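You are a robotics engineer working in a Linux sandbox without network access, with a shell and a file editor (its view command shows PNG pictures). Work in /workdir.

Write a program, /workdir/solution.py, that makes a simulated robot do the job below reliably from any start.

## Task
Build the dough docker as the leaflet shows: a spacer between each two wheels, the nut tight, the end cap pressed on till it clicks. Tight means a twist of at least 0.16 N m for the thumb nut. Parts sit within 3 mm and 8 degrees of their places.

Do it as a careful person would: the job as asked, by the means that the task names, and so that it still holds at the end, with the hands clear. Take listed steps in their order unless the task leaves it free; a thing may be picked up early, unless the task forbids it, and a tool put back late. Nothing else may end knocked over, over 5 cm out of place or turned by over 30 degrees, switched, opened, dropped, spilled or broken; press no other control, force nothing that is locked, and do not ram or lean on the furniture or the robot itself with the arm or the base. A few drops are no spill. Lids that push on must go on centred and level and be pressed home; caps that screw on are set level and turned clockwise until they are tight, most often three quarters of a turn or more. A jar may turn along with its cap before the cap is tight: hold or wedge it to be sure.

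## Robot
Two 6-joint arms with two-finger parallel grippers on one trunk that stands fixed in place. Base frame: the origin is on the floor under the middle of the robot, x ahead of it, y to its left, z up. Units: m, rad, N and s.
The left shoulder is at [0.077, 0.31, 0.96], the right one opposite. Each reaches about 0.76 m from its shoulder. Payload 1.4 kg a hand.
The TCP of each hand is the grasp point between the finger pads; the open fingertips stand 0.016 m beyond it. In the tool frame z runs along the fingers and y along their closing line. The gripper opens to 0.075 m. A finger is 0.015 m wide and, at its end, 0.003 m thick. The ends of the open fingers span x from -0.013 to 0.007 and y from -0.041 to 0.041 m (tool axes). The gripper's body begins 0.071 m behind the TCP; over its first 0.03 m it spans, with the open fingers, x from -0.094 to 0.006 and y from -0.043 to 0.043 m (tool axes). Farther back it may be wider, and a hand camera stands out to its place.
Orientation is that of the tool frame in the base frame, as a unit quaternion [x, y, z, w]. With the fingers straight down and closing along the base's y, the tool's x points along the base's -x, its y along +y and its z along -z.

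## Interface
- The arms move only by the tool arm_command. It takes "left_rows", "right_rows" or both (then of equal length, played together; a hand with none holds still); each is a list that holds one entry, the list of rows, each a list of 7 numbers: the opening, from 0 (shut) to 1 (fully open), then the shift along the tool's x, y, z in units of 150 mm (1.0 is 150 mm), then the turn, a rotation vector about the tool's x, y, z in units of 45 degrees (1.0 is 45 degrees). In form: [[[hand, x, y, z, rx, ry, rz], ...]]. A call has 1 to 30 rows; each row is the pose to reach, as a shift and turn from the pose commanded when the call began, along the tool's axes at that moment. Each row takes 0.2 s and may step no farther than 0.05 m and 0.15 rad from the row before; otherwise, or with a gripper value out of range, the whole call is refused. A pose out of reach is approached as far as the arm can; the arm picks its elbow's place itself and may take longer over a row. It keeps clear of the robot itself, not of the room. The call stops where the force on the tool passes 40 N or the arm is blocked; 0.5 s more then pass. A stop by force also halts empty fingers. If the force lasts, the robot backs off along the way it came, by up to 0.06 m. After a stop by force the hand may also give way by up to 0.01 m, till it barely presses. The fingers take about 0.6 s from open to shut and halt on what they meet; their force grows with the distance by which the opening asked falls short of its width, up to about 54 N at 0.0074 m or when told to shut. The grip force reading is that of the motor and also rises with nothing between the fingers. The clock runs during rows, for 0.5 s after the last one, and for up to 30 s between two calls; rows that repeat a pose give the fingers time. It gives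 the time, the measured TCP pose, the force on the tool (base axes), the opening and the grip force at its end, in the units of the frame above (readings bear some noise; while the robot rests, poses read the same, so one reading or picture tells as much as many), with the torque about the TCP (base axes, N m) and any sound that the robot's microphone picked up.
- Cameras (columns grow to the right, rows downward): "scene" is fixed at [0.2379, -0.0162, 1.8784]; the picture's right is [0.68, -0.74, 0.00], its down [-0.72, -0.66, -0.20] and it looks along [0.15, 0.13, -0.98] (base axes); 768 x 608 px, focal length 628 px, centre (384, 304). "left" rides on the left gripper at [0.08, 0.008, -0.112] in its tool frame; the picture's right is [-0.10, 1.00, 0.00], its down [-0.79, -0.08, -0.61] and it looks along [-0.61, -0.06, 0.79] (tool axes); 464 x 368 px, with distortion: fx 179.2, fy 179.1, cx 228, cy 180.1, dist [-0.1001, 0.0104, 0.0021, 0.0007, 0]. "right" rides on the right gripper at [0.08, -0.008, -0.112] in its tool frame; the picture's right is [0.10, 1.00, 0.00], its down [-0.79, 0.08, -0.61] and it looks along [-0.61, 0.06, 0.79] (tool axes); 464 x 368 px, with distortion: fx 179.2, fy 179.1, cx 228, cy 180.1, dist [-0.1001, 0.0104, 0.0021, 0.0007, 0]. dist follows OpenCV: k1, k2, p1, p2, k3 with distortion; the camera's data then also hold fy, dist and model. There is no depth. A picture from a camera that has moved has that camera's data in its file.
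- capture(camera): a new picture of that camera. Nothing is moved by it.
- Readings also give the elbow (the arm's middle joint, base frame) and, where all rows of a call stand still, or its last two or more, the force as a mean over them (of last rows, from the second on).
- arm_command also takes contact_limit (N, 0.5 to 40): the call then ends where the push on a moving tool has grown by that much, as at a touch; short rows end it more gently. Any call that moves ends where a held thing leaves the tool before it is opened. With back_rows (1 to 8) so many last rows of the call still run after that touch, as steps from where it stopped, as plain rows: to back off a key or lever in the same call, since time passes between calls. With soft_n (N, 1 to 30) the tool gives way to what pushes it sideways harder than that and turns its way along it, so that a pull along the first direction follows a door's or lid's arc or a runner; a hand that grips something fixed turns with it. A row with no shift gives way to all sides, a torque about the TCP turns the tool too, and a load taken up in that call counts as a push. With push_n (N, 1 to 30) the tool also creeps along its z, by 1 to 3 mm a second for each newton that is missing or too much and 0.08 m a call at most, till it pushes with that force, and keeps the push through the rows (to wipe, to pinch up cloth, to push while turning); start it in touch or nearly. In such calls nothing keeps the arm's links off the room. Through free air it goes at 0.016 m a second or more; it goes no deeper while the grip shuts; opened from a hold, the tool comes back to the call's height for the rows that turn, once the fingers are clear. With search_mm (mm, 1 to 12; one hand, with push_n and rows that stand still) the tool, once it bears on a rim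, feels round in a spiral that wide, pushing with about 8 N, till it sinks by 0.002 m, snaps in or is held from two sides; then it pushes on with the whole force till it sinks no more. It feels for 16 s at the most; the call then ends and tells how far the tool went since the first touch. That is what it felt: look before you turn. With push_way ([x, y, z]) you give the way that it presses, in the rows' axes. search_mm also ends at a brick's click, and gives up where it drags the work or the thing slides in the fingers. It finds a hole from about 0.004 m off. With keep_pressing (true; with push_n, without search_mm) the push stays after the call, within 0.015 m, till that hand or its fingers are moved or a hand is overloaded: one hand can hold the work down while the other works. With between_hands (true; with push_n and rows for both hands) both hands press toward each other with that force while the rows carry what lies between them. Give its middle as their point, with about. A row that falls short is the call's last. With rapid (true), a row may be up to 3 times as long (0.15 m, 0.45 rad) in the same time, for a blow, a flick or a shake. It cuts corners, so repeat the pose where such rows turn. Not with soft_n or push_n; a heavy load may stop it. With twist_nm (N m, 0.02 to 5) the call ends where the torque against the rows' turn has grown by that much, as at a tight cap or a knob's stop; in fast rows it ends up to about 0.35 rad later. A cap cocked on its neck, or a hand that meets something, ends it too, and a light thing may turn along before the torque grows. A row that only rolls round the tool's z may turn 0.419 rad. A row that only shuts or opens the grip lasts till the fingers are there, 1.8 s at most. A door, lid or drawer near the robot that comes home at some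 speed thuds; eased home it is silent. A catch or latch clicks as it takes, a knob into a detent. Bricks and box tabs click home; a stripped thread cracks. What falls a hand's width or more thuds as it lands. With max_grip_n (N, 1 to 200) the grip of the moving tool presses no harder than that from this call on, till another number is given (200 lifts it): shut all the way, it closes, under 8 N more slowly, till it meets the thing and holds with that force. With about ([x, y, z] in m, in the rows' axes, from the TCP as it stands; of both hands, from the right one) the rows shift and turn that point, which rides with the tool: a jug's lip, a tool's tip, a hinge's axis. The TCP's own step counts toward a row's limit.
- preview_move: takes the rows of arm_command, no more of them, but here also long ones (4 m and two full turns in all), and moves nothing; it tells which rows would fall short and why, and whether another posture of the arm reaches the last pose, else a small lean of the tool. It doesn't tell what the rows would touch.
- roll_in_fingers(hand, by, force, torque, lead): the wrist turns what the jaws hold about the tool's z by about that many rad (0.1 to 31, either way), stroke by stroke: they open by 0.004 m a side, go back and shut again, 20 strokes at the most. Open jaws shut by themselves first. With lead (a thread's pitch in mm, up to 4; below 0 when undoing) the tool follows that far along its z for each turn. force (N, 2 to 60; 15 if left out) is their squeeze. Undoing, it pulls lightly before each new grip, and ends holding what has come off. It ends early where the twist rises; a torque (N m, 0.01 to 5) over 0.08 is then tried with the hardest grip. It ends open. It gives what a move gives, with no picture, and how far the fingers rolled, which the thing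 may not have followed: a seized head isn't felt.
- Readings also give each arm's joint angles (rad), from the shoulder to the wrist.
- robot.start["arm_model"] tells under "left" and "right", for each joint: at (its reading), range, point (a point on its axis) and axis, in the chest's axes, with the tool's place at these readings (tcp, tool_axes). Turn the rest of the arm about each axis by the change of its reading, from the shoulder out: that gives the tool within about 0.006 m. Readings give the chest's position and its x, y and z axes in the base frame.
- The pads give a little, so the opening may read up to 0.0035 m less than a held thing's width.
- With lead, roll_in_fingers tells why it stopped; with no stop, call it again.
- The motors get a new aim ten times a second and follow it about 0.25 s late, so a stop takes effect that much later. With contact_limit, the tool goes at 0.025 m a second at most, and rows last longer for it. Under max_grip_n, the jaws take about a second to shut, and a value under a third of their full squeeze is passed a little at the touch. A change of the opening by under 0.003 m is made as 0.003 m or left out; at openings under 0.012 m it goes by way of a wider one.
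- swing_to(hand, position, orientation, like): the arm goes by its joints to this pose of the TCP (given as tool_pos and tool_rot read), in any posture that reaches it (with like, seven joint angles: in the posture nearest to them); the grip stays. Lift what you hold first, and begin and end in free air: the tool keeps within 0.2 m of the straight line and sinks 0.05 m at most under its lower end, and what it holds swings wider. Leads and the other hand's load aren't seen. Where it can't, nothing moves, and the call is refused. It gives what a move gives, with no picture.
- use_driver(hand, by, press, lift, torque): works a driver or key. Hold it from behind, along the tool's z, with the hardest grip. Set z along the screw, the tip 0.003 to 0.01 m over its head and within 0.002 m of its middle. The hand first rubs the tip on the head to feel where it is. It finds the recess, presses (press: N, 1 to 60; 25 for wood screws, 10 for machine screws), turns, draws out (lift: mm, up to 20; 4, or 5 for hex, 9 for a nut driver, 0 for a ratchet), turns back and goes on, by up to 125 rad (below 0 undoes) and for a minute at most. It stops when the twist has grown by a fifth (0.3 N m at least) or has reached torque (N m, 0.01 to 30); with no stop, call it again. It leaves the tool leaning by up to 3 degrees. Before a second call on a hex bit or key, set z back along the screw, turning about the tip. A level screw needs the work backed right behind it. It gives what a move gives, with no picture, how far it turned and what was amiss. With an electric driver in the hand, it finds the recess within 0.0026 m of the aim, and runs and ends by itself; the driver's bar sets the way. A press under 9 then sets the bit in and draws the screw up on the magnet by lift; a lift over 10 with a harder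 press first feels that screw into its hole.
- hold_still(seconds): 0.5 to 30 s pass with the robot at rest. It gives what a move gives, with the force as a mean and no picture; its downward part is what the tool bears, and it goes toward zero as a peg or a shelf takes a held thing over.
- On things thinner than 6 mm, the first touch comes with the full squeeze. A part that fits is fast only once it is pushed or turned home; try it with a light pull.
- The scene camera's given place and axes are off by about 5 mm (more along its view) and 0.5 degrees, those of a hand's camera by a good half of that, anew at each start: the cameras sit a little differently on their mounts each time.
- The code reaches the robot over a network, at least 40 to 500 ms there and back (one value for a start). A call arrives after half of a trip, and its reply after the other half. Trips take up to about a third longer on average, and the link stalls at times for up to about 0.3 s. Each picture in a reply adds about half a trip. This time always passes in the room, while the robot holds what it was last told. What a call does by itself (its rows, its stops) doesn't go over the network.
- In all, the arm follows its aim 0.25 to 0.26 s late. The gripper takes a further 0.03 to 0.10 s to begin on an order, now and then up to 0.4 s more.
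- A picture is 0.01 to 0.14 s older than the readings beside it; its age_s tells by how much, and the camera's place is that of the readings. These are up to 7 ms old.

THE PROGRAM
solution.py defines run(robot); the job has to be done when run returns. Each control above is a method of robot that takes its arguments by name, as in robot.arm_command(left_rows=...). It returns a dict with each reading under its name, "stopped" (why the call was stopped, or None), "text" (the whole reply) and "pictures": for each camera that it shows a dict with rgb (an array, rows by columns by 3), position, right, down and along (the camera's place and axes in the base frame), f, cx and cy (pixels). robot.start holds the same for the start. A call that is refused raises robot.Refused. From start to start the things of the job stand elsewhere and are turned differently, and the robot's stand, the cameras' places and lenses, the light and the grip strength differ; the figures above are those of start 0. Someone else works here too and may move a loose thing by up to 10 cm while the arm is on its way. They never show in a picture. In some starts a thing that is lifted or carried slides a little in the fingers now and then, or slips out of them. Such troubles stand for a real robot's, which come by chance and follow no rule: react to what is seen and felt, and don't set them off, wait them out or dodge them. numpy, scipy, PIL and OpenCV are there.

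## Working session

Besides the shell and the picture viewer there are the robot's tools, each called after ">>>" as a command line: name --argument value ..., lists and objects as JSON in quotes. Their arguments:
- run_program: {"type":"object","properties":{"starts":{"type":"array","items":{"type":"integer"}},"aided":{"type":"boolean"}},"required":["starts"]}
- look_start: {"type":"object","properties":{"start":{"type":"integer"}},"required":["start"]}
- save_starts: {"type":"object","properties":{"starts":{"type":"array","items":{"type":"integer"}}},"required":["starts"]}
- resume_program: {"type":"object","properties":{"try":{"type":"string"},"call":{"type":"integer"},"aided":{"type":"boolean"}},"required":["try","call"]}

Start 0 reads:
t: 0.0
left_tool_pos: [0.2674, 0.454, 1.0221]
left_tool_rot: [-0.002, 1.0, 0.007, 0.001]
left_force: [0.3, -0.6, -0.3]
left_wrist_torque: [0.01, 0.0, 0.03]
left_grip_width: 0.0749
left_finger_force: 0.1
left_joint angles: [-0.543, 0.091, 0.0, 1.564, 1.48, 1.583, -0.541]
left_elbow: [0.0969, 0.3231, 1.223]
right_tool_pos: [0.2545, -0.4679, 1.0217]
right_tool_rot: [0.002, 1.0, -0.008, 0.001]
right_force: [0.3, -0.1, 0.0]
right_wrist_torque: [0.0, -0.02, 0.0]
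right_grip_width: 0.0749
right_finger_force: 0.1
right_joint angles: [-0.607, 0.077, 0.0, 1.58, 1.475, 1.583, -0.604]
right_elbow: [0.0932, -0.3231, 1.2231]
chest position: [0.0, 0.0001, 0.9599]
chest axes: [[1.0, 0.0, 0.0], [0.0, 1.0, 0.0], [0.0, 0.0, 1.0]]
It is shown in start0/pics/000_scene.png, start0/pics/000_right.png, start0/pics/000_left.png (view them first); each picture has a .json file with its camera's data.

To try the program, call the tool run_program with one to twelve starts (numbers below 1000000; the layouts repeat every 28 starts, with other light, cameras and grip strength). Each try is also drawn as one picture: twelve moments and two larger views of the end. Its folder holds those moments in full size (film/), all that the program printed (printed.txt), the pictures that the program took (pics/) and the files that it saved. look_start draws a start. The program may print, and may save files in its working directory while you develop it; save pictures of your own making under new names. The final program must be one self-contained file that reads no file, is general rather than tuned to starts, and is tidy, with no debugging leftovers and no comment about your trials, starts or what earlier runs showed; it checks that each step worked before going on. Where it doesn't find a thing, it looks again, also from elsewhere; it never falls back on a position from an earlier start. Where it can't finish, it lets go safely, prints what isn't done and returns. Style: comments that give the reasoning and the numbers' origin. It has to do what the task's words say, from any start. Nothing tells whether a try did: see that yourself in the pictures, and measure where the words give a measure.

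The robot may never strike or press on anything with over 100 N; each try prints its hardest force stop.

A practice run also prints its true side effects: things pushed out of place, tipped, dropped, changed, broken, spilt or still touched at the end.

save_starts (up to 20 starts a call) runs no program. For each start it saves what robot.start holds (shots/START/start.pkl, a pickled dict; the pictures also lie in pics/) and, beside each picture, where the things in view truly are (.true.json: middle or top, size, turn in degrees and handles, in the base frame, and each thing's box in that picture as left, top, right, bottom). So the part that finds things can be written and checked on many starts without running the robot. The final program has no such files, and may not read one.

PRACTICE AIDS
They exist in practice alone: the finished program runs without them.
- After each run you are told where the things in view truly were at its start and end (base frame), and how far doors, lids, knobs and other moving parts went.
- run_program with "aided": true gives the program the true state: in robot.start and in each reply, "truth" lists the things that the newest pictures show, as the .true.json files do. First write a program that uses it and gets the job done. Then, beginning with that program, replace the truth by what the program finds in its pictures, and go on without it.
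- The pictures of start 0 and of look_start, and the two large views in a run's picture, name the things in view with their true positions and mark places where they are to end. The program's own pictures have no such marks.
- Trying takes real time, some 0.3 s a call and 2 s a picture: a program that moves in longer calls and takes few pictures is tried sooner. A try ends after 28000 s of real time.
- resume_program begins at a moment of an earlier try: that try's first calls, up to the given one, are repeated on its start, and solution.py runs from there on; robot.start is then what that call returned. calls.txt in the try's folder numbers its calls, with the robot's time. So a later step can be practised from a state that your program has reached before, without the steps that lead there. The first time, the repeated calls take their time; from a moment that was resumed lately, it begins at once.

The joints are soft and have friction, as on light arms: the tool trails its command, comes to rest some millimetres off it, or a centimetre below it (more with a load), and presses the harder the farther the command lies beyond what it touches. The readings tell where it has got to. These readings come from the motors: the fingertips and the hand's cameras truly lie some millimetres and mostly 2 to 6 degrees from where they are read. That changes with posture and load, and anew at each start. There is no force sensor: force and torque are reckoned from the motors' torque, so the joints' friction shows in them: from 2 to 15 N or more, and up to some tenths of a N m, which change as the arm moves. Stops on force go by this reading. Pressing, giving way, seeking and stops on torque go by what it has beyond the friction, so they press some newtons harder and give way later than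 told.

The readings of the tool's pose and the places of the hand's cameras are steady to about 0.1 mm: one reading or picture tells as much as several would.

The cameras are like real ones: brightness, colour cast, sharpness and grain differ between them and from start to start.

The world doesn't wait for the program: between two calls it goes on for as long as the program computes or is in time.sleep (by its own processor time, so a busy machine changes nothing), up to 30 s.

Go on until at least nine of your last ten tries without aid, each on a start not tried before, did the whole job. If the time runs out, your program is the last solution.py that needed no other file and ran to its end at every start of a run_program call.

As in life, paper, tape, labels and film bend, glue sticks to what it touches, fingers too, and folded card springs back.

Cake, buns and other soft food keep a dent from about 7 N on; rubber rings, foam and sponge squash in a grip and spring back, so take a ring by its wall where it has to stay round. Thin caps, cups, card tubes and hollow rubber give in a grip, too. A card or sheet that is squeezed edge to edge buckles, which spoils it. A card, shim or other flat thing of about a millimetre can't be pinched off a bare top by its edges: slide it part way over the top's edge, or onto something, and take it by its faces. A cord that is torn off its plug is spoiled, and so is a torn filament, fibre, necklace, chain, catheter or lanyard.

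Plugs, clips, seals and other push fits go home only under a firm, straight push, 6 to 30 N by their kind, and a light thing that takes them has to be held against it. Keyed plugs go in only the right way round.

```bash
cd /workdir; ls -laR . | head -50; cat start0/pics/*.json; nproc; free -g; python3 -c "import cv2, scipy, numpy; print(cv2.__version__, scipy.__version__, numpy.__version__)"
```

```text
.:
total 16
drwxr-xr-x  4 agent agent 4096 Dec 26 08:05 .
drwxr-xr-x 22 root  root  4096 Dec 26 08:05 ..
drwxr-xr-x  2 agent agent 4096 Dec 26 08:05 pics
drwxr-xr-x  3 agent agent 4096 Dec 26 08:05 start0

./pics:
total 8
drwxr-xr-x 2 agent agent 4096 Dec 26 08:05 .
drwxr-xr-x 4 agent agent 4096 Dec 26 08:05 ..

./start0:
total 12
drwxr-xr-x 3 agent agent 4096 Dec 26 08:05 .
drwxr-xr-x 4 agent agent 4096 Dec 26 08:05 ..
drwxr-xr-x 2 agent agent 4096 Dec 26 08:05 pics

./start0/pics:
total 1212
drwxr-xr-x 2 agent agent   4096 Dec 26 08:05 .
drwxr-xr-x 3 agent agent   4096 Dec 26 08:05 ..
-rw-r--r-- 1 agent agent    276 Jan  1  1970 000_left.json
-rw-r--r-- 1 agent agent 248696 Jan  1  1970 000_left.png
-rw-r--r-- 1 agent agent    278 Jan  1  1970 000_right.json
-rw-r--r-- 1 agent agent 247859 Jan  1  1970 000_right.png
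-rw-r--r-- 1 agent agent    199 Jan  1  1970 000_scene.json
-rw-r--r-- 1 agent agent 720702 Jan  1  1970 000_scene.png
{"position": [0.1867, 0.4608, 1.1337], "right": [0.0955, 0.9953, 0.014], "down": [0.7871, -0.0841, 0.6111], "along": [0.6094, -0.0473, -0.7914], "f": 179.2, "cx": 228.0, "cy": 180.1, "fy": 179.1, "dist": [-0.1001, 0.0104, 0.0021, 0.0007, 0], "model": "radial", "age_s": 0.025}{"position": [0.1751, -0.4737, 1.1333], "right": [-0.0932, 0.9955, -0.0158], "down": [0.7875, 0.0834, 0.6107], "along": [0.6092, 0.0445, -0.7917], "f": 179.2, "cx": 228.0, "cy": 180.1, "fy": 179.1, "dist": [-0.1001, 0.0104, 0.0021, 0.0007, 0], "model": "radial", "age_s": 0.032}{"position": [0.2379, -0.0162, 1.8784], "right": [0.6772, -0.7358, 0.0], "down": [-0.7213, -0.6639, -0.1975], "along": [0.1453, 0.1337, -0.9803], "f": 628.5, "cx": 384.0, "cy": 304.0, "age_s": 0.081}2
               total        used        free      shared  buff/cache   available
Mem:               3           0           3           0           0           3
Swap:              0           0           0
4.12.0 1.16.1 2.3.5
```

View /workdir/start0/pics/000_scene.png

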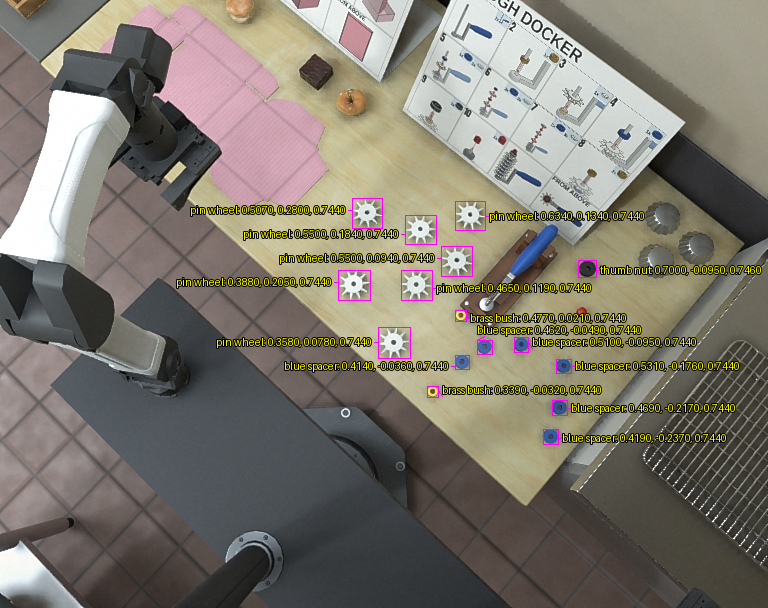

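View /workdir/start0/pics/000_right.png

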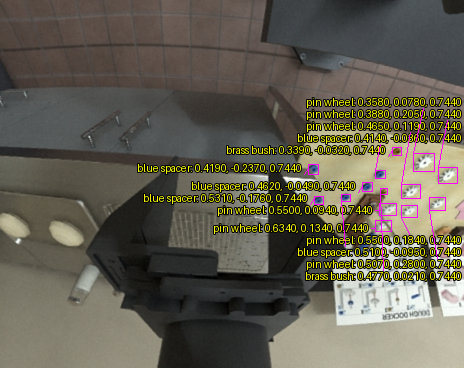

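View /workdir/start0/pics/000_left.png

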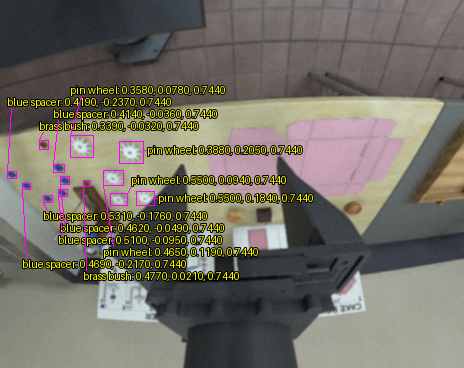

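>>> save_starts --starts '[0,1,2,3,4,5,6,7,8,9,10,11,12,13]'

```text
shots/0: start.pkl, pics/000_scene.true.json, pics/000_right.true.json, pics/000_left.true.json
shots/1: start.pkl, pics/000_scene.true.json, pics/000_right.true.json, pics/000_left.true.json
shots/2: start.pkl, pics/000_scene.true.json, pics/000_right.true.json, pics/000_left.true.json
shots/3: start.pkl, pics/000_scene.true.json, pics/000_right.true.json, pics/000_left.true.json
shots/4: start.pkl, pics/000_scene.true.json, pics/000_right.true.json, pics/000_left.true.json
shots/5: start.pkl, pics/000_scene.true.json, pics/000_right.true.json, pics/000_left.true.json
shots/6: start.pkl, pics/000_scene.true.json, pics/000_right.true.json, pics/000_left.true.json
shots/7: start.pkl, pics/000_scene.true.json, pics/000_right.true.json, pics/000_left.true.json
shots/8: start.pkl, pics/000_scene.true.json, pics/000_right.true.json, pics/000_left.true.json
shots/9: start.pkl, pics/000_scene.true.json, pics/000_right.true.json, pics/000_left.true.json
shots/10: start.pkl, pics/000_scene.true.json, pics/000_right.true.json, pics/000_left.true.json
shots/11: start.pkl, pics/000_scene.true.json, pics/000_right.true.json, pics/000_left.true.json
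shots/12: start.pkl, pics/000_scene.true.json, pics/000_right.true.json, pics/000_left.true.json
shots/13: start.pkl, pics/000_scene.true.json, pics/000_right.true.json, pics/000_left.true.json
```

>>> save_starts --starts '[14,15,16,17,18,19,20,21,22,23,24,25,26,27]'

```text
shots/14: start.pkl, pics/000_scene.true.json, pics/000_right.true.json, pics/000_left.true.json
shots/15: start.pkl, pics/000_scene.true.json, pics/000_right.true.json, pics/000_left.true.json
shots/16: start.pkl, pics/000_scene.true.json, pics/000_right.true.json, pics/000_left.true.json
shots/17: start.pkl, pics/000_scene.true.json, pics/000_right.true.json, pics/000_left.true.json
shots/18: start.pkl, pics/000_scene.true.json, pics/000_right.true.json, pics/000_left.true.json
shots/19: start.pkl, pics/000_scene.true.json, pics/000_right.true.json, pics/000_left.true.json
shots/20: start.pkl, pics/000_scene.true.json, pics/000_right.true.json, pics/000_left.true.json
shots/21: start.pkl, pics/000_scene.true.json, pics/000_right.true.json, pics/000_left.true.json
shots/22: start.pkl, pics/000_scene.true.json, pics/000_right.true.json, pics/000_left.true.json
shots/23: start.pkl, pics/000_scene.true.json, pics/000_right.true.json, pics/000_left.true.json
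shots/24: start.pkl, pics/000_scene.true.json, pics/000_right.true.json, pics/000_left.true.json
shots/25: start.pkl, pics/000_scene.true.json, pics/000_right.true.json, pics/000_left.true.json
shots/26: start.pkl, pics/000_scene.true.json, pics/000_right.true.json, pics/000_left.true.json
shots/27: start.pkl, pics/000_scene.true.json, pics/000_right.true.json, pics/000_left.true.json
```

```bash
cd /workdir; ls shots/0 shots/0/pics; cat shots/0/pics/000_scene.true.json; python3 -c "
import pickle
d=pickle.load(open('shots/0/start.pkl','rb'))
for k,v in d.items():
    if k=='pictures':
        for c,p in v.items(): print(c,{a:(b if a!='rgb' else b.shape) for a,b in p.items()})
    else: print(k,':',v)
"
```

```text
shots/0:
pics
start.pkl

shots/0/pics:
000_left.json
000_left.png
000_left.true.json
000_right.json
000_right.png
000_right.true.json
000_scene.json
000_scene.png
000_scene.true.json
{"time_s": 0.0, "things": [{"name": "brass bush", "centre": [0.339, -0.032, 0.744], "size": [0.019, 0.019, 0.008], "yaw": -137.0, "tilt": 0, "foot_top_z": [0.74, 0.748], "box": [427, 386, 438, 397]}, {"name": "pin wheel", "centre": [0.634, 0.134, 0.744], "size": [0.058, 0.056, 0.009], "yaw": -91.0, "tilt": 0, "foot_top_z": [0.74, 0.749], "box": [455, 201, 485, 230]}, {"name": "blue spacer", "centre": [0.531, -0.176, 0.744], "size": [0.025, 0.025, 0.008], "yaw": -79.0, "tilt": 0, "foot_top_z": [0.74, 0.748], "box": [556, 359, 571, 373]}, {"name": "pin wheel", "centre": [0.55, 0.184, 0.744], "size": [0.058, 0.056, 0.009], "yaw": -46.0, "tilt": 0, "foot_top_z": [0.74, 0.749], "box": [405, 215, 436, 244]}, {"name": "blue spacer", "centre": [0.462, -0.049, 0.744], "size": [0.025, 0.025, 0.008], "yaw": 0.0, "tilt": 0, "foot_top_z": [0.74, 0.748], "box": [477, 340, 492, 354]}, {"name":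 "pin wheel", "centre": [0.55, 0.094, 0.744], "size": [0.058, 0.056, 0.009], "yaw": -24.0, "tilt": 0, "foot_top_z": [0.74, 0.749], "box": [441, 246, 472, 276]}, {"name": "blue spacer", "centre": [0.51, -0.095, 0.744], "size": [0.025, 0.025, 0.008], "yaw": -166.0, "tilt": 0, "foot_top_z": [0.74, 0.748], "box": [514, 337, 528, 352]}, {"name": "pin wheel", "centre": [0.507, 0.28, 0.744], "size": [0.058, 0.056, 0.009], "yaw": -24.0, "tilt": 0, "foot_top_z": [0.74, 0.749], "box": [352, 198, 382, 228]}, {"name": "blue spacer", "centre": [0.414, -0.036, 0.744], "size": [0.025, 0.025, 0.008], "yaw": 158.0, "tilt": 0, "foot_top_z": [0.74, 0.748], "box": [455, 355, 469, 369]}, {"name": "pin wheel", "centre": [0.465, 0.119, 0.744], "size": [0.058, 0.056, 0.009], "yaw": 20.0, "tilt": 0, "foot_top_z": [0.74, 0.749], "box": [401, 270, 432, 300]}, {"name": "blue spacer", "centre": [0.419, -0.237, 0.744], "size": [0.025, 0.025, 0.008], "yaw": 42.0, "tilt": 0, "foot_top_z": [0.74, 0.748], "box": [543, 429, 558, 444]}, {"name": "pin wheel", "centre": [0.388, 0.205, 0.744], "size": [0.058, 0.056, 0.009], "yaw": 67.0, "tilt": 0, "foot_top_z": [0.74, 0.749], "box": [338, 270, 370, 300]}, {"name": "blue spacer", "centre": [0.469, -0.217, 0.744], "size": [0.025, 0.025, 0.008], "yaw": 69.0, "tilt": 0, "foot_top_z": [0.74, 0.748], "box": [552, 400, 567, 415]}, {"name": "pin wheel", "centre": [0.358, 0.078, 0.744], "size": [0.058, 0.056, 0.009], "yaw": 65.0, "tilt": 0, "foot_top_z": [0.74, 0.749], "box": [378, 327, 410, 358]}, {"name": "brass bush", "centre": [0.477, 0.021, 0.744], "size": [0.019, 0.019, 0.008], "yaw": -34.0, "tilt": 0, "foot_top_z": [0.74, 0.748], "box": [455, 310, 466, 321]}, {"name": "thumb nut", "centre": [0.7, -0.095, 0.746], "size": [0.03, 0.03, 0.012], "yaw": 125.0, "tilt":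 0, "foot_top_z": [0.74, 0.752], "box": [578, 260, 596, 277]}]}stopped : None
text : t: 0.0
left_tool_pos: [0.2674, 0.454, 1.0221]
left_tool_rot: [-0.002, 1.0, 0.007, 0.001]
left_force: [0.3, -0.6, -0.3]
left_wrist_torque: [0.01, 0.0, 0.03]
left_grip_width: 0.0749
left_finger_force: 0.1
left_joint angles: [-0.543, 0.091, 0.0, 1.564, 1.48, 1.583, -0.541]
left_elbow: [0.0969, 0.3231, 1.223]
right_tool_pos: [0.2545, -0.4679, 1.0217]
right_tool_rot: [0.002, 1.0, -0.008, 0.001]
right_force: [0.3, -0.1, 0.0]
right_wrist_torque: [0.0, -0.02, 0.0]
right_grip_width: 0.0749
right_finger_force: 0.1
right_joint angles: [-0.607, 0.077, 0.0, 1.58, 1.475, 1.583, -0.604]
right_elbow: [0.0932, -0.3231, 1.2231]
chest position: [0.0, 0.0001, 0.9599]
chest axes: [[1.0, 0.0, 0.0], [0.0, 1.0, 0.0], [0.0, 0.0, 1.0]]
t : 0.0
left_tool_pos : [0.2674, 0.454, 1.0221]
left_tool_rot : [-0.002, 1.0, 0.007, 0.001]
left_force : [0.3, -0.6, -0.3]
left_wrist_torque : [0.01, 0.0, 0.03]
left_grip_width : 0.0749
left_finger_force : 0.1
left_joint angles : [-0.543, 0.091, 0.0, 1.564, 1.48, 1.583, -0.541]
left_elbow : [0.0969, 0.3231, 1.223]
right_tool_pos : [0.2545, -0.4679, 1.0217]
right_tool_rot : [0.002, 1.0, -0.008, 0.001]
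right_force : [0.3, -0.1, 0.0]
right_wrist_torque : [0.0, -0.02, 0.0]
right_grip_width : 0.0749
right_finger_force : 0.1
right_joint angles : [-0.607, 0.077, 0.0, 1.58, 1.475, 1.583, -0.604]
right_elbow : [0.0932, -0.3231, 1.2231]
chest position : [0.0, 0.0001, 0.9599]
chest axes : [[1.0, 0.0, 0.0], [0.0, 1.0, 0.0], [0.0, 0.0, 1.0]]
scene {'position': array([ 0.2379, -0.0162,  1.8784]), 'right': array([ 0.6772, -0.7358,  0.    ]), 'down': array([-0.7213, -0.6639, -0.1975]), 'along': array([ 0.1453,  0.1337, -0.9803]), 'f': 628.5, 'cx': 384.0, 'cy': 304.0, 'age_s': 0.081, 'rgb': (608, 768, 3)}
right {'position': array([ 0.1751, -0.4737,  1.1333]), 'right': array([-0.0932,  0.9955, -0.0158]), 'down': array([0.7875, 0.0834, 0.6107]), 'along': array([ 0.6092,  0.0445, -0.7917]), 'f': 179.2, 'cx': 228.0, 'cy': 180.1, 'fy': 179.1, 'dist': array([-0.1001,  0.0104,  0.0021,  0.0007,  0.    ]), 'model': 'radial', 'age_s': 0.032, 'rgb': (368, 464, 3)}
left {'position': array([0.1867, 0.4608, 1.1337]), 'right': array([0.0955, 0.9953, 0.014 ]), 'down': array([ 0.7871, -0.0841,  0.6111]), 'along': array([ 0.6094, -0.0473, -0.7914]), 'f': 179.2, 'cx': 228.0, 'cy': 180.1, 'fy': 179.1, 'dist': array([-0.1001,  0.0104,  0.0021,  0.0007,  0.    ]), 'model': 'radial', 'age_s': 0.025, 'rgb': (368, 464, 3)}
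arm_model : {'left': {'at': [-0.54367, 0.09006, 0.0, 1.56347, 1.47986, 1.58214, -0.54088], 'range': [[-2.58309, 3.01942], [-1.53589, 2.05949], [0.0, 0.0], [0.03491, 3.05433], [-1.53589, 1.53589], [0.03491, 3.10669], [-2.05949, 2.05949]], 'point': [[0.06, 0.3, -0.0409], [0.0771, 0.3103, 0.0], [0.0771, 0.3103, 0.0], [0.0975, 0.3226, 0.2629], [0.3107, 0.4515, 0.3025], [0.345, 0.4722, 0.2288], [0.3112, 0.4523, 0.1932]], 'axis': [[0.0, 0.0, -1.0], [-0.5172, 0.8559, 0.0], [0.0, 0.0, 0.0], [-0.5172, 0.8559, 0.0], [-0.5172, 0.8559, 0.0], [0.8558, 0.5172, 0.0082], [-0.0011, -0.014, 0.9999]], 'slides': [False, False, False, False, False, False, False], 'tcp': [0.2674, 0.454, 0.0621], 'tool_axes': [[-1.0, -0.0028, -0.0011], [-0.0028, 0.9999, 0.0139], [0.0011, 0.014, -0.9999]]}, 'right': {'at': [-0.60737, 0.07697, 0.0, 1.58005, 1.4748, 1.58319, -0.60406], 'range': [[-2.58309, 3.01942], [-1.53589, 2.05949], [0.0, 0.0], [0.03491, 3.05433], [-1.53589, 1.53589], [0.03491, 3.10669], [-2.05949, 2.05949]], 'point': [[0.06, -0.3, -0.0409], [0.0764, -0.3114, 0.0], [0.0764, -0.3114, 0.0], [0.0931, -0.323, 0.2632], [0.2978, -0.4652, 0.3019], [0.3308, -0.4882, 0.2283], [0.2984, -0.4662, 0.1926]], 'axis': [[0.0, 0.0, 1.0], [0.5707, 0.8212, 0.0], [0.0, 0.0, 0.0], [0.5707, 0.8212, 0.0], [0.5707, 0.8212, 0.0], [-0.8211, 0.5707, -0.0098], [0.0009, -0.0157, -0.9999]], 'slides': [False, False, False, False, False, False, False], 'tcp': [0.2545, -0.4681, 0.0616], 'tool_axes': [[-1.0, 0.0033, -0.001], [0.0033, 0.9999, -0.0157], [0.0009, -0.0157, -0.9999]]}}
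```

```bash
cd /workdir; mkdir -p w; cat > w/mont.py <<'E'
import pickle,cv2,numpy as np,sys
for b in range(0,28,6):
    ims=[]
    for s in range(b,min(b+6,28)):
        d=pickle.load(open(f'shots/{s}/start.pkl','rb'))
        im=d['pictures']['scene']['rgb'][:,:,::-1].copy()
        im=cv2.resize(im,(640,506),interpolation=cv2.INTER_AREA)
        cv2.putText(im,str(s),(10,30),0,1,(0,0,255),2)
        ims.append(im)
    while len(ims)<6: ims.append(np.zeros_like(ims[0]))
    cv2.imwrite(f'w/m{b}.jpg',np.vstack([np.hstack(ims[:3]),np.hstack(ims[3:])]),[1,90])
d=pickle.load(open(f'shots/0/start.pkl','rb'))
im=d['pictures']['scene']['rgb'][:,:,::-1]
cv2.imwrite('w/a.png',cv2.resize(im[0:260,390:700],None,fx=4,fy=4,interpolation=cv2.INTER_CUBIC))
cv2.imwrite('w/b.png',cv2.resize(im[190:450,330:640],None,fx=4,fy=4,interpolation=cv2.INTER_CUBIC))
E
python3 w/mont.py
```

```text
(no output)
```

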